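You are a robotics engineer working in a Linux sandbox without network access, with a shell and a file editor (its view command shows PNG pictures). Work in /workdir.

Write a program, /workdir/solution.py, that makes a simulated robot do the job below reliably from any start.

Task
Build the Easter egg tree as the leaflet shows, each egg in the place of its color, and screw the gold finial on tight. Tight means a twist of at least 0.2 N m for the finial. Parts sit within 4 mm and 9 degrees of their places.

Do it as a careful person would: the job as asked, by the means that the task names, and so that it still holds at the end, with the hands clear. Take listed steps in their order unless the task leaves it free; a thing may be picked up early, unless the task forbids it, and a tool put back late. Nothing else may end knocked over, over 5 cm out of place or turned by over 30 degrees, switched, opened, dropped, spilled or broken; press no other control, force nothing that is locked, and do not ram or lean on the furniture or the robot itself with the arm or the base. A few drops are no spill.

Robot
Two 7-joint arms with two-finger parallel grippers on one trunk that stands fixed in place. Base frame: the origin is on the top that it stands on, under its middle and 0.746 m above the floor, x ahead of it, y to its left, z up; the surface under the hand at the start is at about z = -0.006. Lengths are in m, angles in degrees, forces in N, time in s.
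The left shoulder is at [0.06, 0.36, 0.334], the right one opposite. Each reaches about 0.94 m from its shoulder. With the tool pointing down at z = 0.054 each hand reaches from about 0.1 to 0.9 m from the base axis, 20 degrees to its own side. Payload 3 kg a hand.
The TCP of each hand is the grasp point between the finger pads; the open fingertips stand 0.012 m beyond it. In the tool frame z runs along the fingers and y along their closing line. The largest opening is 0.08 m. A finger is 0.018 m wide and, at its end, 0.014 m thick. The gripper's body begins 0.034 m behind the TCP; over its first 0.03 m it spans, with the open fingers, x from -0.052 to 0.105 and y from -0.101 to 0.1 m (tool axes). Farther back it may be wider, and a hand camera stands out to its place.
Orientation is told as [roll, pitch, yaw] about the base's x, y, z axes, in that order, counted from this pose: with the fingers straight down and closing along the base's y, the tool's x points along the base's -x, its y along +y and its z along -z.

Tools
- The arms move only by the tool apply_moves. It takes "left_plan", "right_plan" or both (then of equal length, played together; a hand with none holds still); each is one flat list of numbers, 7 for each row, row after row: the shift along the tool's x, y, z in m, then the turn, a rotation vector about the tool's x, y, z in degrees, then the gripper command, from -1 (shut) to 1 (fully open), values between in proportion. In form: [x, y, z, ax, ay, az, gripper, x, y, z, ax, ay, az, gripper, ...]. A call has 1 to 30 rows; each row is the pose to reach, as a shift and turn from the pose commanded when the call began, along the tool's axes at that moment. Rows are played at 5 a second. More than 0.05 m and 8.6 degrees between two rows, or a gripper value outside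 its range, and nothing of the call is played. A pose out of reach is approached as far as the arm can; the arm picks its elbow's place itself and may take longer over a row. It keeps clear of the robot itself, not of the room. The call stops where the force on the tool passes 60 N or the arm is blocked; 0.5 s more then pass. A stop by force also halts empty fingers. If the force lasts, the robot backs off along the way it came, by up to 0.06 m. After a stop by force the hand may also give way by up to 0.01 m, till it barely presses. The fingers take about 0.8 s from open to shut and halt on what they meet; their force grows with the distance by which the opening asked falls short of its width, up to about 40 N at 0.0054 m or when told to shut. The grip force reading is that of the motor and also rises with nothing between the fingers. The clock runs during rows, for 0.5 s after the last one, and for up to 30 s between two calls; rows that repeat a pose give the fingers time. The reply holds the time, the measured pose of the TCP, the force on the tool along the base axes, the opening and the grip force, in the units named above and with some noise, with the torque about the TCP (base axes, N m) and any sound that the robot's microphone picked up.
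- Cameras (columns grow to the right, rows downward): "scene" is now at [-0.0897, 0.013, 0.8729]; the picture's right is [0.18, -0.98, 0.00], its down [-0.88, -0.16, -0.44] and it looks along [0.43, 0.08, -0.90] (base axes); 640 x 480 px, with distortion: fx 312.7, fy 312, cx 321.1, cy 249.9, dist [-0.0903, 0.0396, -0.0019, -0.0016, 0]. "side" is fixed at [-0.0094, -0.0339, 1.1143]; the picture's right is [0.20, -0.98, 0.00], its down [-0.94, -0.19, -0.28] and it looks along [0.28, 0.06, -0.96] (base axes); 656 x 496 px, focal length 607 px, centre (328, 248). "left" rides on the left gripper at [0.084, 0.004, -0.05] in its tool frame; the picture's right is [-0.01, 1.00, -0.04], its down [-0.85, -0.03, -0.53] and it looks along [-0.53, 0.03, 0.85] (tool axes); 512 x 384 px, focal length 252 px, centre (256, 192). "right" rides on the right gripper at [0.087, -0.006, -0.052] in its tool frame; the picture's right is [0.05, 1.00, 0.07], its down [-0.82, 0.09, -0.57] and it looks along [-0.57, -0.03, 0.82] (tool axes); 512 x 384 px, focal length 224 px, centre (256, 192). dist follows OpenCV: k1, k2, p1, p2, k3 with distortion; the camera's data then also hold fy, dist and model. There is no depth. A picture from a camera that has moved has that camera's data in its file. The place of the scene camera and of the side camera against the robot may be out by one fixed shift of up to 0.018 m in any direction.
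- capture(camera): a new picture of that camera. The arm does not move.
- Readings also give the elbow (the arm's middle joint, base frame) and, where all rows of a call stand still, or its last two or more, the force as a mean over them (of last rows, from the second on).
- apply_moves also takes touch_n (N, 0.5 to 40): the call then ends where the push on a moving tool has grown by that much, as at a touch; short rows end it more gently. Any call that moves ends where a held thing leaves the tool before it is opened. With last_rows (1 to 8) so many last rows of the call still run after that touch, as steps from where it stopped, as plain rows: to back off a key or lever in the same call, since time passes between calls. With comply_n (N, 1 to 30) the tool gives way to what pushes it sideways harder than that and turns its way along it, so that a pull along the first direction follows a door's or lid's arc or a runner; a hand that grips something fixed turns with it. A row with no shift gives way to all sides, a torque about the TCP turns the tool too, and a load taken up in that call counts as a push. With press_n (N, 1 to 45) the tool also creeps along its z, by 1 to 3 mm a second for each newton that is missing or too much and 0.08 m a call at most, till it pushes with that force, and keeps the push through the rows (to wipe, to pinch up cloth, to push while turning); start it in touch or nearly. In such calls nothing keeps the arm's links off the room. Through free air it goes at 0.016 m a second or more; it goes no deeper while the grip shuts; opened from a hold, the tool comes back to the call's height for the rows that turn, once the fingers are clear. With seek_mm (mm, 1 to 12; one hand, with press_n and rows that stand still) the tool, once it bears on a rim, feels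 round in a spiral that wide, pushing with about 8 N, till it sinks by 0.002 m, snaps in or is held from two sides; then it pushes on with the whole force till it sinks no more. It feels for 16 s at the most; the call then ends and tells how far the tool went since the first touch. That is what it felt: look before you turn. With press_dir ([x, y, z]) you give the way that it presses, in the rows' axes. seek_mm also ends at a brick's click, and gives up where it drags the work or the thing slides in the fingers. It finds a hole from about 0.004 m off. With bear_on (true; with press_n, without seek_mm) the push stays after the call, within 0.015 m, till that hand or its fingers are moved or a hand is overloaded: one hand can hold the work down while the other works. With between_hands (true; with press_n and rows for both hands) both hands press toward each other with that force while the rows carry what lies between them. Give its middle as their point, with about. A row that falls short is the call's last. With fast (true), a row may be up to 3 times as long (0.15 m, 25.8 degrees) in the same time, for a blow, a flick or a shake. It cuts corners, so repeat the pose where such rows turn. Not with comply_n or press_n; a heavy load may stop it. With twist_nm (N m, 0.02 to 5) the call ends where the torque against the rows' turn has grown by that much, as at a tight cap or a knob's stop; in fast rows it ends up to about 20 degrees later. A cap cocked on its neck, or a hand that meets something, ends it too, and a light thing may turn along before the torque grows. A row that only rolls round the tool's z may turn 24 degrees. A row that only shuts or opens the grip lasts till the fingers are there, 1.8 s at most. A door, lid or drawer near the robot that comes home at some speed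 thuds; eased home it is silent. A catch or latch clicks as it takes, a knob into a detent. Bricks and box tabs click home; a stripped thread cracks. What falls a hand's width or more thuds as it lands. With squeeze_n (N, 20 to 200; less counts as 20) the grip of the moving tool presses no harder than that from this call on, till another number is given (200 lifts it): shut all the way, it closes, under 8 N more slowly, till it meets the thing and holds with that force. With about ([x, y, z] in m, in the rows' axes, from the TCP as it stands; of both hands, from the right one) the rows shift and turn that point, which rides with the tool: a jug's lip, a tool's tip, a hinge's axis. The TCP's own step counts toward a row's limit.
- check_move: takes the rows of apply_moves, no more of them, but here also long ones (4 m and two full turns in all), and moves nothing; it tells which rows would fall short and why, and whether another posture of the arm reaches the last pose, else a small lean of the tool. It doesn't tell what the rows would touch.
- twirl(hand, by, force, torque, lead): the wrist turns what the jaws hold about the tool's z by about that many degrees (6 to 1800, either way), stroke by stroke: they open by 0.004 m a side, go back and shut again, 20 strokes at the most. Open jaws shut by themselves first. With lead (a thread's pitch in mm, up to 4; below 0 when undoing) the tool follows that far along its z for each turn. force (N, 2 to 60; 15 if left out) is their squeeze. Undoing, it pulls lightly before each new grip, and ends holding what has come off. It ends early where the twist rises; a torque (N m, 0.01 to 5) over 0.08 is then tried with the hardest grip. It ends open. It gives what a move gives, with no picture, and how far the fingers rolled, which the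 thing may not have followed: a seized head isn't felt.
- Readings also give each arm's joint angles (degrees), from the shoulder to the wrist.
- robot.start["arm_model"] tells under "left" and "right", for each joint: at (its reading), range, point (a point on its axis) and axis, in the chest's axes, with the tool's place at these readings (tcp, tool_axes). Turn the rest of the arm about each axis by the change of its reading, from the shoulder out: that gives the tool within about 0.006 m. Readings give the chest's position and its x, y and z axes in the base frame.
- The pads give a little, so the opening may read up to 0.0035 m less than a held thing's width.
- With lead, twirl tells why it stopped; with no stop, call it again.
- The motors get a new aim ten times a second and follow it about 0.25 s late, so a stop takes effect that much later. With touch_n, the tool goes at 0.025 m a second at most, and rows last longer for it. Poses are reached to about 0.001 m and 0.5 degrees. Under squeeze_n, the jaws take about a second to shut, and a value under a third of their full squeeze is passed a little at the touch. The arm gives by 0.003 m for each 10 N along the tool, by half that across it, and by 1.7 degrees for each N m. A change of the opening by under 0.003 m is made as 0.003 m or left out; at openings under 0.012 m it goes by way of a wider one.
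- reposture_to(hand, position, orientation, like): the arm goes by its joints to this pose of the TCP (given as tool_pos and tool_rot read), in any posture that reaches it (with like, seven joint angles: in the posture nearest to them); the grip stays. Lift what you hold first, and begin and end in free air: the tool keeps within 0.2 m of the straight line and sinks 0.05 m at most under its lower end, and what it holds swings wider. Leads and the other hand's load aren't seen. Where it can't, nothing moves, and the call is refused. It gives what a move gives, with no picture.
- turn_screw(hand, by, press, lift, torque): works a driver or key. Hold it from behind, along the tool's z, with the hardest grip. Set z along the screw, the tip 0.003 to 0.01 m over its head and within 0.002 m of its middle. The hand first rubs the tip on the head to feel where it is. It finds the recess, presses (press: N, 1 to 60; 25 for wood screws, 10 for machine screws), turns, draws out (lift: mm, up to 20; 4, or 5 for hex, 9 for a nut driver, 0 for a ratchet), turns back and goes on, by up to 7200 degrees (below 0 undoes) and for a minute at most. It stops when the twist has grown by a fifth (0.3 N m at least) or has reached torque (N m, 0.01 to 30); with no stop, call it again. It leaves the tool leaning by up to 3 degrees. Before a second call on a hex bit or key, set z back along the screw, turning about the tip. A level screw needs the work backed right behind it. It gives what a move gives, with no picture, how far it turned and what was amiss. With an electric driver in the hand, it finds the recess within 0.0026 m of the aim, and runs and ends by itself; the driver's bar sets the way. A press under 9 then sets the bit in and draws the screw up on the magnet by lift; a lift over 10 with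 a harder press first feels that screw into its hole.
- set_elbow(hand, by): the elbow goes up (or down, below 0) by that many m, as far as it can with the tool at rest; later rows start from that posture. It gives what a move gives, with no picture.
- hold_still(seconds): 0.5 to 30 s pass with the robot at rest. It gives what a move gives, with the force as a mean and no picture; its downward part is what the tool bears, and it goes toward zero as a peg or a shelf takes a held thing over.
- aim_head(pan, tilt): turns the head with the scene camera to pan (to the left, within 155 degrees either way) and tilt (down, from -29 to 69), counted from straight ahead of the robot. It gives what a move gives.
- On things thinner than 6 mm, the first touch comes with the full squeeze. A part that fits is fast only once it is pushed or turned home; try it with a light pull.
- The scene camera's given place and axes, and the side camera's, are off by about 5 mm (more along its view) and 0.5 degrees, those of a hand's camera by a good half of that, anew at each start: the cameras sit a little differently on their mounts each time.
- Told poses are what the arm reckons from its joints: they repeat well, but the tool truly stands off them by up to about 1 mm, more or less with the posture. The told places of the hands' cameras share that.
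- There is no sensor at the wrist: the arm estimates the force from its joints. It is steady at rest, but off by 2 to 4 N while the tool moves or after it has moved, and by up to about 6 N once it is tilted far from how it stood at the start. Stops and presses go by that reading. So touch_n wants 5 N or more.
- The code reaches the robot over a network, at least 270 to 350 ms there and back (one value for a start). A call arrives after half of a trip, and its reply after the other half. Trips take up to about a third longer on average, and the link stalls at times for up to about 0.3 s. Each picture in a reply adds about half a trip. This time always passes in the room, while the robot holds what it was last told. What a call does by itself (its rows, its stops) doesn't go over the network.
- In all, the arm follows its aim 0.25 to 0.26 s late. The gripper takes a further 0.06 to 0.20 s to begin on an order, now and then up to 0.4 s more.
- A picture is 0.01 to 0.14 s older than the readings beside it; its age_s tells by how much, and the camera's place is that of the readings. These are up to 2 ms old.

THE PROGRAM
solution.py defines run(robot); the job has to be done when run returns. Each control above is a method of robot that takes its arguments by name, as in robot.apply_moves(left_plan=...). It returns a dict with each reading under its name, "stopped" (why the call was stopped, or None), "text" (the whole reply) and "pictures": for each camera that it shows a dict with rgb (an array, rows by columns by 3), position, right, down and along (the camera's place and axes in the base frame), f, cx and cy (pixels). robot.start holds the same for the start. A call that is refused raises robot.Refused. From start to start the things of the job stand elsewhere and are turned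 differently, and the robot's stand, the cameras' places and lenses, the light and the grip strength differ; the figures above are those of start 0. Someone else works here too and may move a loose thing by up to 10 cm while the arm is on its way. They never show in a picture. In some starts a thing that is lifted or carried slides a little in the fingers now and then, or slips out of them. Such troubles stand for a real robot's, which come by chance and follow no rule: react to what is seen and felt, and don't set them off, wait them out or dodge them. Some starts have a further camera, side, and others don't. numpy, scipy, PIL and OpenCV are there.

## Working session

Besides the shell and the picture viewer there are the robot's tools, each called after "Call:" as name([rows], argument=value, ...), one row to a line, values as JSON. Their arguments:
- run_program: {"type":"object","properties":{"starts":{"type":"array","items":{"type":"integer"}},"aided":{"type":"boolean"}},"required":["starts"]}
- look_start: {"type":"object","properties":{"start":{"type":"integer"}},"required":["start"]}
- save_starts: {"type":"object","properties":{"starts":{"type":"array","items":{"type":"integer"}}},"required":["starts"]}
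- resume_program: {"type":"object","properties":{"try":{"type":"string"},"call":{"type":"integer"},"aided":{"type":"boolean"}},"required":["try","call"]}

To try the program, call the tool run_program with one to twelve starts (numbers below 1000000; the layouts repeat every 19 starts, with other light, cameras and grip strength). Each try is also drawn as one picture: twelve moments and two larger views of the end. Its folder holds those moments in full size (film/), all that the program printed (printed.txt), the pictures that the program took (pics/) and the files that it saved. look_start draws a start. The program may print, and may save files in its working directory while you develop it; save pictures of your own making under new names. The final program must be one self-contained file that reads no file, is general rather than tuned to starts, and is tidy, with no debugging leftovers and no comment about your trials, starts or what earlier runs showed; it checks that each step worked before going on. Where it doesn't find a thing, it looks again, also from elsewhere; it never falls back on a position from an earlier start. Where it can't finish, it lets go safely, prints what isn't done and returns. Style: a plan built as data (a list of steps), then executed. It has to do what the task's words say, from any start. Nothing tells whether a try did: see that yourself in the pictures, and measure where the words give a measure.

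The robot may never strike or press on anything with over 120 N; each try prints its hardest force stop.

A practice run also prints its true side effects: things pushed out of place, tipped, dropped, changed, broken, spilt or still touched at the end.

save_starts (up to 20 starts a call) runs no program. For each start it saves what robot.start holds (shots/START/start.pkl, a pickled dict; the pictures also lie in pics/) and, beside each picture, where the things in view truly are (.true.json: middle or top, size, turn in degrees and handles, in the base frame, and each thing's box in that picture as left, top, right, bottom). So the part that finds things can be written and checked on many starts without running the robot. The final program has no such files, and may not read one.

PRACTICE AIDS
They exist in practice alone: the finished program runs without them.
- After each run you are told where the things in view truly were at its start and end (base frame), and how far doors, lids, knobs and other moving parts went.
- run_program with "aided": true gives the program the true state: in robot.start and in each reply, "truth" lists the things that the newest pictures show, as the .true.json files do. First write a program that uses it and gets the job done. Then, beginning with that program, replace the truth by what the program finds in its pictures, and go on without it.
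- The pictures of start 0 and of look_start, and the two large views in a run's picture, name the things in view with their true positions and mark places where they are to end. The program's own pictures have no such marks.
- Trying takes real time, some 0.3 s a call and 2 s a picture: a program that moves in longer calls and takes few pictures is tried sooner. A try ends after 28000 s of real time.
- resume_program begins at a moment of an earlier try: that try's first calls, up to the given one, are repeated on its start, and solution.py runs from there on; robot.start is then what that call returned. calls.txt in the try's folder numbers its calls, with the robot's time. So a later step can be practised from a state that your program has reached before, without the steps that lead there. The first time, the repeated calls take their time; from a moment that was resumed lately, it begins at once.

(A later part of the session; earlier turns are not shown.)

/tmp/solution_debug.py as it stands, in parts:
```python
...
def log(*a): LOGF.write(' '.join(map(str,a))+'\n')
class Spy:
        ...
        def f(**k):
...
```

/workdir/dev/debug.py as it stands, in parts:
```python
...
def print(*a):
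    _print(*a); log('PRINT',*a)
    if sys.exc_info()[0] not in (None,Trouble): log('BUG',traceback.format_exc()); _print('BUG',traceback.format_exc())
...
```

```bash
cd /workdir && sed -n '76,162p' runs/083_start222/log.txt | cut -c1-140
```

```text
406 capture left #7
    in hand True sup 0.87/0.89 d [-0.2, 0.2, 0.2] [-0.1, -0.1, -0.0]  0.2s
    fit bead sup 0.66 n 119 d [-1.1, 0.5, 0.1] 0.0
  seat [387.0, 48.6, 224.7] goal [386.6, 49.4, 220.7]
407 692.6 apply l [0.3871, 0.0483, 0.2317] [-0.2, 0.2, 30.1] F [-0.5, 0.6, 0.5] -0.06 w 0.0283  
408 694.5 apply l [0.387, 0.0488, 0.2256] [-0.1, 0.3, 30.1] F [0.7, 1.6, 0.6] 0.1 w 0.0283  ['touch']
409 695.9 apply l [0.3871, 0.0489, 0.2256] [-0.1, 0.3, 30.1] F [-0.4, 2.6, -0.2] 0.01 w 0.0283  ['touch']
410 capture left #8
    in hand True sup 0.74/0.74 d [0.3, -0.1, -0.0] [0.1, 0.0, -0.0]  0.2s
411 698.1 apply l [0.3871, 0.0489, 0.2256] [-0.1, 0.3, 30.0] F [-0.1, 1.8, -0.5] 0.01 w 0.0283  
412 699.6 apply l [0.3871, 0.0489, 0.2255] [-0.2, 0.2, 30.0] F [-3.6, 5.4, 24.1] -0.03 w 0.0283  
413 700.8 apply l [0.3871, 0.049, 0.2254] [-0.3, 0.1, -9.8] F [-1.6, 7.6, 25.2] 0.08 w 0.0283  
414 702.1 apply l [0.3872, 0.0492, 0.2252] [-0.2, -0.2, -49.8] F [-1.4, 8.2, 24.4] -0.23 w 0.0283  
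415 703.3 apply l [0.3873, 0.0492, 0.2251] [-0.1, -0.3, -90.0] F [2.7, 4.2, 23.6] -0.02 w 0.0283  
416 704.5 apply l [0.3876, 0.0495, 0.225] [0.1, -0.4, -130.0] F [4.0, 1.0, 22.2] -0.09 w 0.0283  
417 705.8 apply l [0.3878, 0.0493, 0.2248] [0.3, -0.1, -170.2] F [2.3, -1.4, 22.8] -0.02 w 0.0283  
418 707.0 apply l [0.3878, 0.049, 0.2247] [0.4, 0.2, 150.0] F [-0.5, 0.3, 23.6] -0.05 w 0.0283  
419 709.1 apply l [0.3876, 0.0493, 0.2246] [0.3, 0.1, 150.0] F [-0.7, 1.6, 0.9] 0.02 w 0.0401  
420 710.6 apply l [0.3871, 0.0491, 0.2252] [0.3, 0.1, 150.0] F [0.5, -0.1, -1.9] 0.03 w 0.0401  
421 capture left #9
    fit finial sup 0.78 n 108 d [-0.1, -0.4, -0.2] 0.1
  PULL 240:-0.07 [386.5, 49.2, 220.6] 
422 712.1 apply l [0.3867, 0.049, 0.2248] [0.3, 0.1, 150.0] F [0.3, -0.1, -1.9] 0.03 w 0.0401  
423 715.6 apply l [0.3864, 0.0491, 0.2247] [-0.2, 0.4, 40.4] F [-1.3, 0.3, -0.2] 0.15 w 0.0401  
424 717.0 apply l [0.3865, 0.049, 0.2245] [-0.2, 0.4, 39.9] F [-0.5, -0.4, 0.0] 0.12 w 0.0284  
425 718.5 apply l [0.3865, 0.0489, 0.2244] [-0.2, 0.3, 39.9] F [-1.4, 3.1, 24.0] 0.12 w 0.0284  
426 719.7 apply l [0.3864, 0.0493, 0.2243] [-0.3, 0.1, 0.1] F [-5.1, 3.8, 24.8] -0.06 w 0.0284  
427 721.0 apply l [0.3867, 0.0498, 0.2242] [-0.2, -0.2, -39.9] F [-0.9, 4.7, 23.9] -0.15 w 0.0284  
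428 722.2 apply l [0.3871, 0.0499, 0.2241] [-0.1, -0.4, -80.0] F [-2.2, 5.6, 25.5] -0.11 w 0.0284  
429 723.4 apply l [0.3871, 0.0496, 0.224] [0.0, -0.3, -119.9] F [-0.5, 6.1, 23.1] 0.09 w 0.0284  
430 724.7 apply l [0.3875, 0.0495, 0.2238] [0.1, -0.3, -160.1] F [-0.2, 3.8, 23.0] -0.14 w 0.0284  
431 725.9 apply l [0.3876, 0.0491, 0.2236] [0.2, 0.1, 159.9] F [0.4, 3.6, 22.5] -0.11 w 0.0284  
432 727.6 apply l [0.3874, 0.0493, 0.2235] [0.2, 0.1, 159.8] F [-0.3, 0.9, 0.0] -0.13 w 0.0403  
433 729.0 apply l [0.3861, 0.0489, 0.2244] [0.2, 0.1, 159.8] F [-0.5, 1.4, -1.0] -0.08 w 0.0403  
434 capture left #10
    fit finial sup 0.78 n 109 d [-0.2, -0.2, 0.0] 0.1
  PULL 480:0.02 [386.3, 49.0, 219.8] 
435 730.6 apply l [0.3861, 0.049, 0.2242] [0.2, 0.1, 159.8] F [-0.6, 1.4, -1.0] -0.1 w 0.0403  
436 734.0 apply l [0.3857, 0.0484, 0.2245] [-0.1, -0.1, 41.3] F [0.4, 0.3, 0.5] -0.08 w 0.0403  
437 735.3 apply l [0.3858, 0.0483, 0.2245] [-0.1, -0.1, 41.0] F [0.0, 0.6, 0.3] -0.06 w 0.0286  
438 736.7 apply l [0.3858, 0.0483, 0.2244] [-0.3, -0.2, 41.0] F [-3.9, 4.2, 25.5] -0.06 w 0.0286  
439 738.0 apply l [0.3853, 0.0493, 0.2244] [-0.3, -0.3, 0.9] F [-4.3, 4.3, 25.6] -0.01 w 0.0286  
440 739.2 apply l [0.3865, 0.0499, 0.2243] [-0.3, -0.4, -39.1] F [-5.7, 6.6, 25.5] -0.08 w 0.0286  
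441 740.5 apply l [0.3866, 0.0501, 0.2241] [-0.1, -0.5, -78.9] F [-0.9, 7.8, 24.2] -0.04 w 0.0286  
442 741.7 apply l [0.3875, 0.0499, 0.2239] [0.0, -0.4, -118.9] F [-1.0, 7.9, 24.6] -0.12 w 0.0286  
443 742.9 apply l [0.3883, 0.0492, 0.2236] [0.3, -0.2, -158.9] F [3.4, 3.0, 23.2] 0.14 w 0.0286  
444 744.2 apply l [0.3885, 0.0481, 0.2237] [0.3, 0.0, 161.0] F [5.7, 1.1, 22.1] -0.13 w 0.0286  
445 745.9 apply l [0.3887, 0.0485, 0.2235] [0.4, 0.1, 161.1] F [-0.3, -0.5, -1.2] -0.03 w 0.0407  
446 747.3 apply l [0.3856, 0.0489, 0.2235] [0.4, 0.1, 161.1] F [-0.6, 0.4, -2.2] -0.05 w 0.0407  
447 capture left #11
    fit finial sup 0.77 n 111 d [0.2, -0.2, -0.3] 0.1
  PULL 720:-0.10 [386.5, 48.7, 218.6] 
448 748.9 apply l [0.3863, 0.0481, 0.2233] [0.4, 0.1, 161.1] F [-1.9, 0.6, -1.8] 0.05 w 0.0407  
449 752.4 apply l [0.3863, 0.0481, 0.223] [-0.4, 0.0, 41.6] F [0.0, 0.5, -0.6] 0.06 w 0.0407  
450 753.9 apply l [0.3862, 0.0481, 0.223] [-0.4, 0.1, 41.4] F [-0.8, 0.7, -0.9] 0.09 w 0.0288  
451 755.3 apply l [0.3862, 0.0481, 0.2229] [-0.4, 0.0, 41.3] F [-4.2, 4.2, 22.6] 0.04 w 0.0288  
452 756.6 apply l [0.3862, 0.0486, 0.2229] [-0.3, -0.1, 1.4] F [-6.2, 3.7, 24.2] -0.06 w 0.0288  
453 757.8 apply l [0.3866, 0.0498, 0.2227] [-0.3, -0.4, -38.7] F [-5.0, 8.5, 24.9] 0.03 w 0.0288  
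454 759.0 apply l [0.3871, 0.0499, 0.2226] [-0.1, -0.5, -78.6] F [-2.4, 7.9, 24.0] -0.08 w 0.0288  
455 760.3 apply l [0.3876, 0.0494, 0.2226] [0.0, -0.3, -118.6] F [-0.1, 6.2, 23.9] -0.22 w 0.0288  
456 761.5 apply l [0.3886, 0.049, 0.2222] [0.2, -0.3, -158.8] F [4.5, 3.3, 21.8] 0.08 w 0.0288  
457 762.8 apply l [0.3882, 0.0482, 0.222] [0.3, 0.1, 161.4] F [4.9, 2.2, 20.3] -0.08 w 0.0288  
458 764.9 apply l [0.3886, 0.048, 0.2219] [0.3, 0.0, 161.4] F [-0.8, 1.0, 0.3] -0.1 w 0.0409  
459 766.4 apply l [0.3863, 0.0485, 0.2228] [0.3, 0.0, 161.4] F [-0.5, -0.3, -0.2] -0.16 w 0.0409  
460 capture left #12
    fit finial sup 0.73 n 111 d [0.1, -0.9, 0.3] 0.0
  PULL 960:0.02 [386.6, 47.8, 218.1] 
461 767.9 apply l [0.3863, 0.0476, 0.2235] [0.3, 0.0, 161.4] F [-0.6, -0.1, -0.6] -0.17 w 0.0409  
462 771.4 apply l [0.3858, 0.0475, 0.2232] [-0.1, -0.2, 42.2] F [-0.6, 1.3, -0.2] -0.02 w 0.0409  
463 772.6 apply l [0.3863, 0.0473, 0.2231] [-0.1, -0.1, 41.9] F [-0.5, 1.3, 0.2] -0.04 w 0.0284  
464 774.0 apply l [0.3864, 0.0473, 0.223] [-0.2, -0.2, 41.8] F [-4.1, 4.8, 25.2] -0.05 w 0.0284  
465 775.3 apply l [0.3861, 0.0481, 0.2229] [-0.2, -0.3, 1.6] F [-4.9, 6.1, 25.9] 0.02 w 0.0284  
466 776.5 apply l [0.3866, 0.0485, 0.2228] [-0.2, -0.4, -38.1] F [-4.6, 7.7, 25.4] -0.07 w 0.0284  
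467 777.8 apply l [0.3868, 0.0484, 0.2227] [0.1, -0.5, -78.1] F [-1.7, 7.8, 25.0] -0.25 w 0.0284  
468 779.0 apply l [0.3874, 0.0479, 0.2229] [0.1, -0.3, -118.2] F [0.5, 7.3, 24.3] -0.29 w 0.0284  
469 780.4 apply l [0.3888, 0.0478, 0.2224] [0.1, -0.4, -158.1] F [4.7, 3.0, 22.1] 0.0 w 0.0284  
470 782.0 apply l [0.3892, 0.0482, 0.2222] [0.1, -0.4, -158.1] F [-0.6, 0.8, 0.3] 0.08 w 0.0405  
471 783.5 apply l [0.3862, 0.0469, 0.2228] [0.3, 0.1, -158.1] F [-0.9, 0.5, -0.3] -0.12 w 0.0405  
472 capture left #13
    fit finial sup 0.71 n 114 d [1.1, -1.2, -0.3] 0.1
  PULL 1160:-0.08 [387.7, 46.6, 217.1] 
473 785.5 apply l [0.3861, 0.0473, 0.2225] [0.3, 0.0, -158.1] F [-1.2, 0.6, -0.4] -0.13 w 0.0436  
474 787.4 apply l [0.386, 0.0476, 0.2828] [0.3, 0.1, -158.1] F [-0.3, 0.6, -1.1] -0.17 w 0.0436  
475 capture left #14
    fit finial sup 0.68 n 75 d [-0.0, -2.9, -0.9] 2.6
  sits finial True
==== done start the finial on its thread 307s ERR [-1.4, 1.4, -0.0] tilt 0/0
```

```bash
cd /workdir && sed -n '187,425p' runs/083_start222/log.txt | grep -v capture | cut -c1-125 | awk 'NR<40 || NR>95' | head -150
```

```text
==== STEP screw the finial tight call 482
  to_take finial  (0.74, 'left', [388.4, 47.8, 221.8], 'tilt 0') 0.3s
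483 800.7 apply l [0.3431, 0.0008, 0.3029] [0.0, -19.7, 46.1] F [-2.0, 1.6, -1.7] -0.11 w 0.0436  
484 803.3 repos l [0.3885, 0.0479, 0.2908] [-0.2, -0.1, 0.0] F [-0.6, 0.6, 0.8] 0.13 w 0.0436 [39, -13, 4, 140, 1, 53, 42] 
    fit finial sup 0.63 n 72 d [-0.2, 0.4, -0.2] 0.0
486 807.0 apply l [0.3879, 0.0483, 0.2358] [-0.2, -0.1, 0.0] F [-0.7, 1.2, 0.7] 0.16 w 0.0436  
487 808.5 apply l [0.3883, 0.0478, 0.222] [-0.2, -0.2, 0.0] F [-0.4, 0.5, 1.3] 0.17 w 0.0436  
    fit finial sup 0.76 n 109 d [-0.1, 0.1, 0.4] 0.1
489 810.0 apply l [0.3887, 0.0489, 0.2221] [0.3, 0.3, 0.1] F [-0.4, 0.3, 0.8] 0.09 w 0.0436  
490 811.1 apply l [0.3875, 0.0487, 0.222] [0.3, 0.3, 0.0] F [0.5, 0.7, 0.0] 0.08 w 0.0436  
491 813.7 apply l [0.3871, 0.0483, 0.2208] [0.2, 0.4, 0.0] F [0.2, -0.1, -0.3] 0.11 w 0.0284  
492 816.0 apply l [0.3869, 0.0484, 0.2209] [0.3, 0.1, 0.0] F [-0.3, 1.0, -0.7] 0.03 w 0.0284  
493 817.4 apply l [0.3873, 0.0481, 0.2208] [0.3, 0.0, 0.0] F [-3.1, 4.4, 17.5] 0.09 w 0.0284  
494 818.5 apply l [0.3874, 0.0483, 0.2207] [0.2, -0.2, -16.1] F [-1.9, 2.3, 16.9] 0.14 w 0.0284  
495 819.7 apply l [0.3874, 0.0484, 0.2206] [0.1, -0.3, -32.3] F [-0.8, 1.8, 17.5] -0.01 w 0.0284  
496 820.7 apply l [0.3876, 0.0485, 0.2206] [0.1, -0.3, -48.0] F [-5.2, 0.9, 18.2] -0.07 w 0.0284  
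497 821.8 apply l [0.3877, 0.0484, 0.2205] [0.1, -0.4, -63.9] F [-4.7, 0.9, 17.3] 0.0 w 0.0284  
498 822.8 apply l [0.3879, 0.0484, 0.2204] [0.2, -0.5, -80.1] F [-3.4, 3.3, 18.0] 0.09 w 0.0284  
499 823.9 apply l [0.388, 0.0484, 0.2204] [0.2, -0.5, -96.1] F [-4.4, 1.7, 17.9] -0.04 w 0.0284  
500 824.9 apply l [0.3881, 0.0483, 0.2203] [0.3, -0.5, -112.0] F [-3.7, 2.7, 17.1] 0.0 w 0.0284  
501 826.0 apply l [0.3885, 0.0485, 0.2203] [0.3, -0.4, -128.1] F [-4.5, 1.1, 18.5] -0.05 w 0.0284  
502 827.0 apply l [0.3886, 0.0484, 0.2203] [0.3, -0.2, -144.4] F [-5.7, 1.2, 16.5] 0.14 w 0.0284  
503 828.0 apply l [0.3887, 0.0482, 0.2202] [0.3, -0.1, -160.0] F [-3.6, 1.4, 16.6] 0.0 w 0.0284  
504 829.1 apply l [0.3887, 0.0481, 0.2202] [0.3, 0.1, -176.0] F [-5.4, 1.0, 17.2] -0.11 w 0.0284  
505 830.1 apply l [0.3888, 0.0478, 0.22] [0.2, 0.3, 167.9] F [-5.3, 2.1, 17.9] -0.13 w 0.0284  
506 831.2 apply l [0.3887, 0.0477, 0.2199] [0.2, 0.4, 152.0] F [-3.5, 1.4, 18.1] -0.02 w 0.0284  
507 833.8 apply l [0.3888, 0.0476, 0.2175] [0.0, -0.2, 152.0] F [-0.8, 0.8, 0.8] -0.13 w 0.0405  
508 835.2 apply l [0.388, 0.0482, 0.2196] [0.0, -0.2, 152.0] F [-1.0, 0.2, -1.2] -0.09 w 0.0405  
    fit finial sup 0.73 n 107 d [-0.5, -1.0, -0.0] 0.1
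  PULL 208:0.11 [387.6, 47.4, 216.9] 
510 836.8 apply l [0.3882, 0.0474, 0.2197] [0.0, -0.2, 152.0] F [-0.8, 0.6, -0.7] -0.09 w 0.0405  
511 840.2 apply l [0.3875, 0.0473, 0.2192] [-0.2, -0.2, 40.3] F [-1.2, 0.6, -0.3] 0.2 w 0.0405  
512 841.5 apply l [0.3878, 0.0474, 0.2191] [-0.1, -0.1, 39.9] F [-0.6, 0.0, 0.0] 0.06 w 0.0284  
513 842.9 apply l [0.3878, 0.0474, 0.2191] [-0.1, -0.2, 39.9] F [-4.3, 3.1, 22.5] 0.06 w 0.0284  
514 844.0 apply l [0.3877, 0.0475, 0.219] [-0.2, -0.2, 24.1] F [-5.8, 4.5, 23.9] -0.02 w 0.0284  
515 845.0 apply l [0.3877, 0.0476, 0.2189] [-0.2, -0.3, 7.9] F [-5.0, 4.7, 25.3] -0.07 w 0.0284  
516 846.0 apply l [0.388, 0.0475, 0.2189] [-0.2, -0.3, -8.0] F [-5.7, 3.8, 25.3] 0.01 w 0.0284  
517 847.1 apply l [0.3879, 0.0479, 0.2189] [-0.2, -0.4, -23.8] F [-5.0, 5.2, 25.0] -0.26 w 0.0284  
518 848.1 apply l [0.3879, 0.048, 0.2188] [-0.1, -0.6, -40.0] F [-1.8, 5.5, 24.9] -0.1 w 0.0284  
570 915.7 apply r [0.3956, -0.0721, 0.0597] [0.0, 60.1, -86.6] F [-2.7, -1.0, 2.8] -0.13 w 0.0403  
    fit longest branch sup 0.88 n 191 d [0.2, 0.0, -0.1] 0.1
572 917.2 apply r [0.3955, -0.0724, 0.0591] [-0.1, 59.6, -86.6] F [-2.8, -0.9, 3.8] -0.17 w 0.0403  
573 919.1 apply r [0.3956, -0.0725, 0.0592] [-1.0, 59.6, -87.4] F [-1.6, -0.4, 4.5] -0.1 w 0.0252  
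574 920.1 apply l [0.3876, 0.0482, 0.2185] [-0.2, 0.0, 33.5] F [-1.2, 1.0, -1.1] -0.1 w 0.0407  
575 921.4 apply l [0.3881, 0.0478, 0.2186] [0.1, 0.4, 33.5] F [-3.3, 0.4, -1.5] 0.09 w 0.0286  
576 922.8 apply l [0.3881, 0.0477, 0.2185] [0.0, 0.2, 33.4] F [-4.6, 2.3, 16.9] 0.06 w 0.0286  
577 923.9 apply l [0.388, 0.0478, 0.2185] [0.0, 0.1, 29.8] F [-4.2, 2.5, 17.1] 0.01 w 0.0286  
578 924.9 apply l [0.388, 0.0479, 0.2185] [-0.1, 0.1, 25.6] F [-2.3, -0.8, 16.9] 0.14 w 0.0286  
579 926.0 apply l [0.388, 0.0478, 0.2185] [-0.1, -0.1, 21.6] F [-2.7, -1.1, 16.2] 0.13 w 0.0286  
580 927.0 apply l [0.3881, 0.0478, 0.2184] [-0.1, -0.2, 17.7] F [-3.5, -1.4, 17.0] 0.1 w 0.0286  
581 928.6 apply l [0.3881, 0.0479, 0.2184] [-0.1, -0.2, 17.7] F [-0.3, 0.9, -0.7] 0.02 w 0.0407  
582 930.1 apply l [0.3877, 0.0485, 0.2188] [0.0, 0.3, 17.7] F [0.2, 2.7, -0.2] 0.21 w 0.0407  
    fit finial sup 0.76 n 108 d [0.3, -0.1, -0.1] 0.1
  PULL 728:0.08 [387.8, 48.3, 215.1] 
584 931.7 apply l [0.3878, 0.0485, 0.2188] [0.0, 0.3, 17.7] F [0.2, 2.6, -0.2] 0.21 w 0.0407  
585 932.9 apply l [0.3881, 0.0479, 0.2187] [0.0, 0.2, 17.6] F [0.5, 0.3, -0.1] 0.15 w 0.0286  
586 934.4 apply l [0.3883, 0.0477, 0.2186] [0.0, 0.2, 17.6] F [-1.9, 3.5, 18.3] 0.1 w 0.0286  
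587 935.4 apply l [0.3883, 0.0477, 0.2186] [0.0, 0.1, 13.8] F [-1.7, 2.0, 17.1] 0.11 w 0.0286  
588 936.4 apply l [0.3883, 0.0477, 0.2185] [0.0, -0.1, 9.9] F [-2.2, 2.3, 17.4] -0.08 w 0.0286  
589 937.5 apply l [0.3884, 0.0476, 0.2185] [0.0, -0.1, 5.7] F [-3.2, 3.1, 17.7] -0.04 w 0.0286  
590 938.5 apply l [0.3884, 0.0476, 0.2185] [0.0, -0.1, 1.6] F [-0.9, -2.1, 17.5] 0.16 w 0.0286  
591 940.2 apply l [0.3883, 0.0476, 0.2184] [0.0, -0.2, 1.4] F [0.2, 1.1, -0.7] 0.01 w 0.0407  
592 941.6 apply l [0.3879, 0.0483, 0.2187] [0.0, 0.3, 1.4] F [0.0, 1.5, -0.7] -0.2 w 0.0407  
    fit finial sup 0.76 n 108 d [0.3, 0.3, 0.2] 0.2
  PULL 744:0.15 [388.1, 48.6, 215.2] ERR [0.1, 0.6, 1.2] tilt 0/0
594 943.2 apply l [0.3889, 0.0486, 0.2188] [0.0, 0.3, 1.4] F [-0.3, 1.0, -0.4] -0.09 w 0.0407  
595 944.6 apply l [0.3891, 0.0477, 0.2186] [0.0, 0.3, 1.4] F [-0.8, -1.4, -0.3] -0.2 w 0.0286  
596 946.1 apply l [0.3891, 0.0476, 0.2186] [0.0, 0.2, 1.3] F [-2.7, -1.6, 16.8] -0.24 w 0.0284  
597 947.1 apply l [0.3891, 0.0476, 0.2186] [0.0, 0.1, -2.1] F [-2.2, -1.0, 17.4] -0.02 w 0.0284  
598 948.2 apply l [0.3891, 0.0475, 0.2185] [0.0, -0.1, -6.1] F [-2.8, -1.0, 17.2] -0.15 w 0.0284  
599 949.2 apply l [0.3892, 0.0474, 0.2185] [0.0, -0.1, -10.3] F [-3.8, -1.7, 17.1] 0.03 w 0.0284  
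600 950.2 apply l [0.3892, 0.0474, 0.2185] [-0.1, -0.1, -14.1] F [-4.7, -2.0, 17.9] 0.12 w 0.0284  
601 952.3 apply l [0.3892, 0.0474, 0.2184] [0.0, -0.1, -14.2] F [-1.8, 1.0, 0.7] -0.02 w 0.0405  
602 953.8 apply l [0.3887, 0.0489, 0.2188] [-0.1, 0.2, -14.6] F [-1.8, 1.4, -0.5] -0.03 w 0.0405  
    fit finial sup 0.76 n 108 d [0.3, -0.1, 0.0] 0.0
  PULL 760:0.14 [388.3, 48.6, 215.2] 
604 955.5 apply l [0.3886, 0.0481, 0.2189] [-0.1, 0.1, -14.6] F [-2.1, -1.7, -0.4] -0.17 w 0.0284  
605 957.0 apply l [0.3885, 0.0479, 0.2188] [0.0, 0.0, -14.7] F [-6.8, -0.4, 17.6] -0.2 w 0.0284  
606 958.0 apply l [0.3886, 0.0479, 0.2188] [0.0, -0.1, -18.1] F [-6.7, -0.6, 18.2] 0.0 w 0.0284  
607 959.1 apply l [0.3886, 0.0478, 0.2187] [0.0, -0.2, -22.0] F [-3.0, -1.8, 16.3] 0.09 w 0.0284  
608 960.1 apply l [0.3885, 0.0478, 0.2187] [-0.1, -0.2, -26.0] F [-3.0, -1.5, 16.2] 0.36 w 0.0284  
609 961.1 apply l [0.3887, 0.0478, 0.2187] [-0.1, -0.2, -29.9] F [-5.3, 0.9, 18.3] 0.39 w 0.0284  
610 962.8 apply l [0.3885, 0.0477, 0.2186] [-0.1, -0.2, -30.0] F [-0.2, 1.4, 0.3] 0.1 w 0.0405  
611 964.2 apply l [0.3885, 0.0487, 0.2189] [-0.4, 0.2, -30.5] F [-1.2, 0.8, -1.2] -0.2 w 0.0405  
    fit finial sup 0.74 n 108 d [0.3, -0.0, 0.0] 0.1
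  PULL 776:0.29 [388.7, 48.5, 215.2] 
613 965.8 apply l [0.3895, 0.0489, 0.2189] [-0.4, 0.2, -30.5] F [-1.2, 0.9, -1.0] -0.05 w 0.0405  
614 967.1 apply l [0.3888, 0.0481, 0.2191] [-0.3, 0.2, -30.6] F [-1.9, -1.4, -1.0] -0.04 w 0.0284  
615 968.5 apply l [0.3886, 0.0477, 0.219] [-0.2, 0.0, -30.6] F [-6.1, -0.5, 16.9] 0.03 w 0.0284  
616 969.5 apply l [0.3887, 0.0478, 0.2189] [-0.2, -0.2, -33.9] F [-6.0, -0.7, 17.3] 0.22 w 0.0284  
617 970.6 apply l [0.3889, 0.048, 0.219] [-0.2, -0.3, -38.2] F [-6.7, 1.0, 16.9] 0.37 w 0.0284  
618 971.6 apply l [0.3889, 0.0479, 0.2189] [-0.2, -0.3, -41.9] F [-6.5, -0.1, 16.7] 0.09 w 0.0284  
619 972.7 apply l [0.3891, 0.0477, 0.2189] [-0.2, -0.3, -45.9] F [-6.5, -0.2, 18.2] 0.25 w 0.0284  
620 975.0 apply l [0.3889, 0.0477, 0.2188] [-0.1, -0.3, -46.0] F [0.2, 1.0, 0.3] -0.16 w 0.0403  
621 976.5 apply l [0.3888, 0.0488, 0.219] [0.2, 0.0, -46.5] F [-1.2, 2.0, -0.9] -0.06 w 0.0403  
    fit finial sup 0.72 n 108 d [0.2, -0.2, 0.0] 0.1
  PULL 792:0.41 [388.8, 48.3, 215.2] 
623 978.4 apply l [0.3889, 0.0483, 0.219] [-0.2, 0.4, -46.6] F [-3.0, 0.8, 0.3] -0.09 w 0.0283  
624 979.9 apply l [0.3883, 0.048, 0.2188] [0.0, 0.3, -46.6] F [-6.3, 3.6, 17.8] -0.06 w 0.0283  
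625 980.9 apply l [0.3885, 0.048, 0.2188] [0.0, 0.1, -49.9] F [-6.0, 3.2, 17.8] 0.39 w 0.0283  
626 982.0 apply l [0.3887, 0.0479, 0.2188] [0.1, -0.1, -53.8] F [-7.0, 2.4, 19.0] 0.11 w 0.0283  
627 983.0 apply l [0.3886, 0.0481, 0.2187] [0.1, -0.3, -57.8] F [-5.5, 2.8, 17.6] 0.11 w 0.0283  
628 984.0 apply l [0.389, 0.048, 0.2186] [0.1, -0.3, -61.9] F [-4.6, 3.5, 17.1] 0.29 w 0.0283  
629 985.9 apply l [0.3888, 0.048, 0.2186] [0.1, -0.4, -62.0] F [0.2, 0.7, -1.2] -0.11 w 0.0401  
630 987.4 apply l [0.3892, 0.0481, 0.2187] [-0.4, -0.1, -62.5] F [-1.3, 0.7, -0.4] -0.13 w 0.0401  
    fit finial sup 0.75 n 108 d [0.6, -0.5, -0.1] 0.1
  PULL 808:0.40 [389.4, 47.8, 215.0] ERR [0.4, -0.2, 1.1] tilt 0/0
632 988.9 apply l [0.39, 0.048, 0.2185] [-0.4, -0.1, -62.5] F [-1.7, 0.8, -0.5] -0.07 w 0.0401  
633 990.2 apply l [0.3895, 0.0477, 0.2186] [-0.4, -0.2, -62.5] F [-3.7, -0.5, 0.3] 0.06 w 0.0283  
634 991.6 apply l [0.3893, 0.0472, 0.2187] [-0.2, -0.2, -62.3] F [-8.3, 1.5, 18.4] 0.16 w 0.0283  
635 992.6 apply l [0.3895, 0.047, 0.2188] [-0.2, -0.2, -65.8] F [-7.7, 2.2, 17.4] 0.17 w 0.0283  
636 993.7 apply l [0.3894, 0.0471, 0.2187] [-0.1, -0.2, -69.7] F [-7.8, 2.4, 20.1] 0.24 w 0.0283  
637 994.8 apply l [0.3893, 0.0477, 0.2186] [-0.1, -0.4, -73.8] F [-8.7, 1.2, 18.2] 0.44 w 0.0283  
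638 995.9 apply l [0.3895, 0.0474, 0.2186] [-0.1, -0.3, -77.8] F [-8.6, 0.9, 17.7] 0.39 w 0.0283  
639 998.0 apply l [0.3893, 0.0475, 0.2186] [0.0, -0.5, -77.7] F [-1.4, 0.3, 0.6] 0.04 w 0.0401  
640 999.4 apply l [0.3899, 0.0483, 0.2187] [0.0, -0.1, -78.5] F [-0.8, 1.2, 0.1] -0.2 w 0.0401  
    fit finial sup 0.74 n 107 d [0.1, 0.2, -0.0] 0.2
  PULL 824:0.35 [389.5, 48.0, 215.0] 
642 1001.1 apply l [0.3896, 0.0482, 0.2186] [0.0, -0.1, -78.5] F [-2.1, 0.9, 0.3] -0.06 w 0.0283  
643 1002.6 apply l [0.3895, 0.0479, 0.2185] [0.1, -0.1, -78.4] F [-6.8, 3.2, 18.7] -0.01 w 0.0283  
644 1003.6 apply l [0.3896, 0.048, 0.2185] [0.0, -0.2, -81.7] F [-6.5, 1.4, 19.1] 0.34 w 0.0283  
645 1004.7 apply l [0.39, 0.0478, 0.2185] [0.0, -0.2, -85.7] F [-8.2, 1.2, 18.7] 0.47 w 0.0283  
646 1005.7 apply l [0.3899, 0.048, 0.2184] [0.1, -0.3, -89.4] F [-8.1, 2.4, 18.4] 0.42 w 0.0283  
647 1006.8 apply l [0.3901, 0.0478, 0.2186] [0.0, -0.2, -93.8] F [-6.8, 3.0, 17.2] 0.34 w 0.0283  
648 1008.8 apply l [0.3896, 0.0481, 0.2185] [0.2, -0.4, -93.6] F [-0.5, 1.3, -0.7] -0.06 w 0.0403  
649 1010.3 apply l [0.3897, 0.0484, 0.2186] [-0.4, 0.1, -94.5] F [-1.2, 2.1, 0.2] -0.21 w 0.0403  
    fit finial sup 0.73 n 107 d [0.4, -0.3, -0.3] 0.2
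  PULL 840:0.40 [389.9, 47.7, 214.6] ERR [-0.1, -0.4, 0.6] tilt 0/0
651 1011.9 apply l [0.3907, 0.0474, 0.2183] [-0.4, 0.1, -94.5] F [-1.1, 1.6, 0.6] -0.15 w 0.0403  
652 1013.3 apply l [0.3903, 0.0474, 0.2184] [-0.4, 0.1, -94.4] F [-2.7, 1.9, 0.5] -0.14 w 0.0284  
653 1014.8 apply l [0.3899, 0.0474, 0.2183] [-0.3, 0.1, -94.4] F [-7.3, 3.3, 18.3] -0.07 w 0.0284  
654 1015.8 apply l [0.39, 0.0474, 0.2183] [-0.3, 0.0, -97.4] F [-6.5, 3.2, 19.0] 0.4 w 0.0284  
655 1016.8 apply l [0.3898, 0.0475, 0.2182] [-0.2, -0.1, -101.7] F [-7.0, 3.3, 18.6] 0.57 w 0.0284  
656 1017.9 apply l [0.3899, 0.0474, 0.2182] [-0.2, -0.1, -105.5] F [-7.3, 3.5, 18.0] 0.43 w 0.0284  
657 1018.9 apply l [0.3898, 0.0477, 0.2182] [0.0, -0.2, -109.4] F [-6.8, 4.4, 19.1] 0.5 w 0.0284  
658 1021.0 apply l [0.3897, 0.0476, 0.2181] [0.0, -0.3, -109.3] F [-1.8, 1.8, 0.4] -0.12 w 0.0403  
659 1022.4 apply l [0.3903, 0.0478, 0.2187] [0.1, -0.3, -110.3] F [-0.9, 1.4, -0.4] -0.1 w 0.0403  
    fit finial sup 0.71 n 107 d [0.1, -0.2, 0.3] 0.1
  PULL 856:0.62 [390.0, 47.5, 214.9] 
661 1024.0 apply l [0.3903, 0.0478, 0.2187] [0.1, -0.3, -110.3] F [-1.0, 1.4, -0.4] -0.1 w 0.0403  
662 1025.4 apply l [0.3901, 0.0479, 0.2186] [0.0, -0.3, -110.3] F [-2.0, 2.1, 0.0] -0.13 w 0.0284  
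663 1026.9 apply l [0.39, 0.0478, 0.2185] [0.1, -0.3, -110.2] F [-6.4, 3.7, 17.8] -0.06 w 0.0284  
664 1027.9 apply l [0.3904, 0.0479, 0.2184] [0.1, -0.3, -113.3] F [-6.7, 3.8, 17.4] 0.36 w 0.0284  
665 1029.0 apply l [0.3908, 0.0475, 0.2185] [0.0, -0.2, -117.2] F [-4.9, 3.6, 18.4] 0.53 w 0.0284  
666 1030.0 apply l [0.3901, 0.0482, 0.2183] [0.4, -0.2, -121.3] F [-5.4, 3.0, 19.2] 0.61 w 0.0284  
667 1031.0 apply l [0.3907, 0.0478, 0.2184] [0.2, -0.2, -125.1] F [-5.4, 2.8, 18.9] 0.7 w 0.0284  
668 1032.7 apply l [0.3907, 0.0479, 0.2183] [0.3, -0.3, -125.0] F [-0.2, 1.0, 0.5] 0.1 w 0.0405  
669 1034.2 apply l [0.3905, 0.048, 0.2186] [0.0, 0.1, -126.4] F [-0.3, 2.5, 0.1] -0.09 w 0.0405  
    fit finial sup 0.72 n 107 d [-0.0, -0.7, -0.3] 0.1
  PULL 872:0.60 [390.0, 46.8, 214.5] 
```

```bash
cd /workdir && cat > dev/lat.py <<'E'
import re,sys,numpy as np
for run in sys.argv[1:]:
    rows=[];step=''
    for l in open('runs/%s/log.txt'%run):
        if 'STEP' in l: step=l[10:30]
        m=re.match(r'(\d+) \S+ apply (\w) (\[.*?\]) (\[.*?\]) F (\[.*?\])',l)
        if m:
            p,r,F=map(lambda s:np.array(eval(s)),m.groups()[2:])
            if F[2]>12 and p[2]>0.18:
                sh=np.array([0.06,0.36 if m[2]=='l' else -0.36]); o=(p[:2]-sh)/np.linalg.norm(p[:2]-sh); t=np.array([-o[1],o[0]])
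                rows.append((step,m[2],F[:2]@o,F[:2]@t,F[2]))
    for key in dict.fromkeys((r[0],r[1],r[4]>20.5) for r in rows):
        a=np.array([r[2:] for r in rows if (r[0],r[1],r[4]>20.5)==key]); print(run,key,len(a),'out,tan,z mean',a.mean(0).round(1),'sd',a.std(0).round(1),'max lat',np.hypot(a[:,0],a[:,1]).max().round(1))
E
python -m dev.lat $(ls runs | grep -E '^08[1-3]')
```

```text
081_start215 ('start the finial on ', 'l', np.True_) 34 out,tan,z mean [-5.3  1.8 24.7] sd [3.3 2.3 1.6] max lat 8.5
081_start215 ('screw the finial tig', 'l', np.True_) 75 out,tan,z mean [-6.1 -1.2 25.2] sd [1.4 1.4 0.8] max lat 9.4
081_start215 ('screw the finial tig', 'l', np.False_) 40 out,tan,z mean [-3.8 -1.3 18.7] sd [1.6 1.9 0.7] max lat 8.0
081_start222 ('start the finial on ', 'l', np.True_) 34 out,tan,z mean [-6.8 -1.9 25.4] sd [1.3 2.  1.1] max lat 9.7
081_start222 ('screw the finial tig', 'l', np.True_) 52 out,tan,z mean [-7.3 -0.8 24.7] sd [1.3 1.7 1.1] max lat 10.9
081_start222 ('screw the finial tig', 'l', np.False_) 48 out,tan,z mean [-6.1  1.  18.4] sd [1.7 2.7 0.9] max lat 8.6
082_start222 ('start the finial on ', 'l', np.True_) 50 out,tan,z mean [-3.8  2.9 24.2] sd [3.9 2.3 1.9] max lat 10.4
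082_start222 ('start the finial on ', 'l', np.False_) 6 out,tan,z mean [-5.   1.9 17.6] sd [2.2 1.7 1.2] max lat 6.9
082_start222 ('screw the finial tig', 'l', np.True_) 52 out,tan,z mean [-7.4 -1.3 24.8] sd [1.4 1.2 0.9] max lat 10.2
082_start222 ('screw the finial tig', 'r', np.True_) 4 out,tan,z mean [-7.1 -0.4 23.3] sd [0.9 0.8 2. ] max lat 8.7
082_start222 ('screw the finial tig', 'r', np.False_) 40 out,tan,z mean [-6.1  0.3 18.1] sd [1.4 1.6 1.1] max lat 9.3
083_start222 ('start the finial on ', 'l', np.True_) 33 out,tan,z mean [-4.2  2.7 24. ] sd [3.5 2.1 1.2] max lat 9.9
083_start222 ('start the finial on ', 'l', np.False_) 1 out,tan,z mean [ 2.   5.  20.3] sd [0. 0. 0.] max lat 5.4
083_start222 ('screw the finial tig', 'l', np.False_) 69 out,tan,z mean [-4.8 -2.2 17.7] sd [2.2 1.8 0.8] max lat 8.8
083_start222 ('screw the finial tig', 'l', np.True_) 36 out,tan,z mean [-4.8  2.1 24.2] sd [2.1 1.9 1.1] max lat 8.9
```

```bash
cd /workdir && cat > dev/lat2.py <<'E'
import re,sys,numpy as np
for run in sys.argv[1:]:
    prev=None;out=[]
    for l in open('runs/%s/log.txt'%run):
        m=re.match(r'(\d+) \S+ apply (\w) (\[.*?\]) (\[.*?\]) F (\[.*?\])',l)
        if m:
            p,r,F=map(lambda s:np.array(eval(s)),m.groups()[2:])
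            if F[2]>12 and p[2]>0.18 and prev[1][2]<5:
                sh=np.array([0.06,0.36 if m[2]=='l' else -0.36]); o=(p[:2]-sh)/np.linalg.norm(p[:2]-sh); t=np.array([-o[1],o[0]])
                d=(p-prev[0])*1000; f=F-prev[1]
                out.append('%s%s d %.1f %.1f F %.1f %.1f %.0f'%(m[1],m[2],d[:2]@o,d[:2]@t,f[:2]@o,f[:2]@t,f[2]))
            prev=p,F
    print(run,' | '.join(out[:14]))
E
python -m dev.lat2 081_start215 081_start222 083_start222; grep -n -A14 -m1 "^411 " runs/081_start222/log.txt | cut -c1-130
```

```text
081_start215 393l d 1.0 -0.2 F -5.3 1.4 25 | 403l d 1.2 -0.1 F -6.2 0.9 26 | 414l d 0.8 -0.1 F -7.2 1.2 24 | 425l d 1.6 -0.0 F -9.0 -2.2 28 | 436l d 1.6 0.0 F -6.7 -1.5 26 | 465l d 0.8 0.2 F -8.4 0.8 26 | 483l d 0.4 0.1 F -7.7 -0.6 27 | 503l d 0.6 0.1 F -7.7 2.0 25 | 508l d 0.6 0.2 F -8.8 -1.9 27 | 528l d 0.6 0.0 F -8.0 1.5 23 | 548l d 1.1 -0.0 F -6.2 -0.6 27 | 561l d 0.4 -0.0 F -9.1 1.9 27 | 577l d 0.8 0.7 F -6.8 1.2 19 | 586l d 0.7 0.5 F -5.2 -0.6 20
081_start222 418l d 0.2 -0.1 F -7.6 -2.3 25 | 428l d 0.8 0.1 F -8.7 1.6 24 | 439l d 0.4 -0.0 F -7.8 -0.5 28 | 450l d 0.2 0.1 F -8.1 1.7 24 | 461l d 0.6 -0.0 F -8.6 0.9 27 | 513l d 0.4 -0.1 F -8.2 -1.4 25 | 531l d 0.4 0.3 F -5.4 -0.6 23 | 552l d 0.5 0.1 F -9.3 1.8 27 | 573l d 0.8 -0.0 F -8.6 -0.8 26 | 578l d 0.4 0.1 F -9.1 1.7 27 | 595l d 0.4 -0.0 F -7.4 -0.2 20 | 604l d 0.1 0.1 F -6.8 -1.7 20 | 612l d 0.2 -0.1 F -6.7 -1.7 19 | 620l d 0.5 0.1 F -6.3 -0.2 17
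083_start222 412l d 0.0 0.0 F -5.0 0.2 25 | 425l d 0.1 -0.1 F -3.1 1.9 24 | 438l d 0.0 0.0 F -5.3 -0.1 25 | 451l d 0.0 0.0 F -4.9 0.2 24 | 464l d 0.1 0.1 F -5.0 0.0 25 | 493l d 0.5 0.1 F -4.4 0.5 18 | 513l d 0.0 0.0 F -4.8 -0.3 22 | 535l d 0.0 0.0 F -5.7 -0.6 25 | 558l d 0.0 0.3 F -1.5 1.0 23 | 576l d 0.1 -0.1 F -2.3 0.5 18 | 586l d 0.3 -0.0 F -3.9 0.7 18 | 596l d 0.1 -0.1 F -1.2 -1.5 17 | 605l d 0.1 -0.2 F -4.3 -2.3 18 | 615l d 0.1 -0.4 F -3.7 -2.2 18
710:411 704.1 apply l [0.3869, 0.0489, 0.2328] [0.0, -0.4, -14.9] F [0.5, 0.9, 1.0] 0.13 w 0.0283  
711-412 705.1 apply l [0.3858, 0.0487, 0.2327] [0.1, -0.4, -14.9] F [0.1, 1.3, 0.9] -0.01 w 0.0283  
712-413 706.1 apply l [0.3867, 0.0479, 0.2326] [-0.1, 0.1, -14.9] F [0.0, 1.5, 0.6] 0.01 w 0.0283  
713-414 708.1 apply l [0.3866, 0.0483, 0.2273] [0.0, 0.1, -14.9] F [-1.9, 2.0, 1.5] 0.14 w 0.0281  ['touch']
714-415 709.6 apply l [0.3864, 0.0484, 0.2273] [-0.1, 0.0, -15.4] F [-1.2, 1.6, 1.0] 0.24 w 0.0281  ['touch']
715-416 capture left #102
716-    in hand True sup 0.65/0.68 d [0.4, -0.0, 1.1] [-0.1, -0.1, 0.0]  0.2s
717-417 711.8 apply l [0.3865, 0.0485, 0.2273] [-0.2, 0.0, -15.4] F [-0.6, 0.6, 0.7] 0.28 w 0.0281  
718-418 713.3 apply l [0.3866, 0.0483, 0.2273] [-0.2, -0.1, -15.5] F [-7.7, 4.2, 25.7] 0.3 w 0.0281  
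719-419 714.5 apply l [0.387, 0.0484, 0.2272] [-0.2, -0.5, -55.4] F [-7.0, 4.1, 25.3] -0.04 w 0.0281  
720-420 715.7 apply l [0.3873, 0.0485, 0.2272] [-0.2, -0.7, -95.4] F [-6.3, 5.0, 25.6] 0.09 w 0.0281  
721-421 717.0 apply l [0.3873, 0.0485, 0.2271] [0.1, -0.7, -135.2] F [-6.2, 5.2, 26.4] -0.12 w 0.0281  
722-422 718.2 apply l [0.3874, 0.0483, 0.227] [0.3, -0.3, -175.3] F [-2.8, 3.1, 24.2] 0.02 w 0.0281  
723-423 719.5 apply l [0.3874, 0.0481, 0.2268] [0.4, 0.2, 144.7] F [-2.9, 3.2, 24.9] -0.06 w 0.0281  
724-424 721.2 apply l [0.3871, 0.0481, 0.2268] [0.5, 0.4, 144.7] F [0.2, 1.1, 0.4] 0.01 w 0.04  
```

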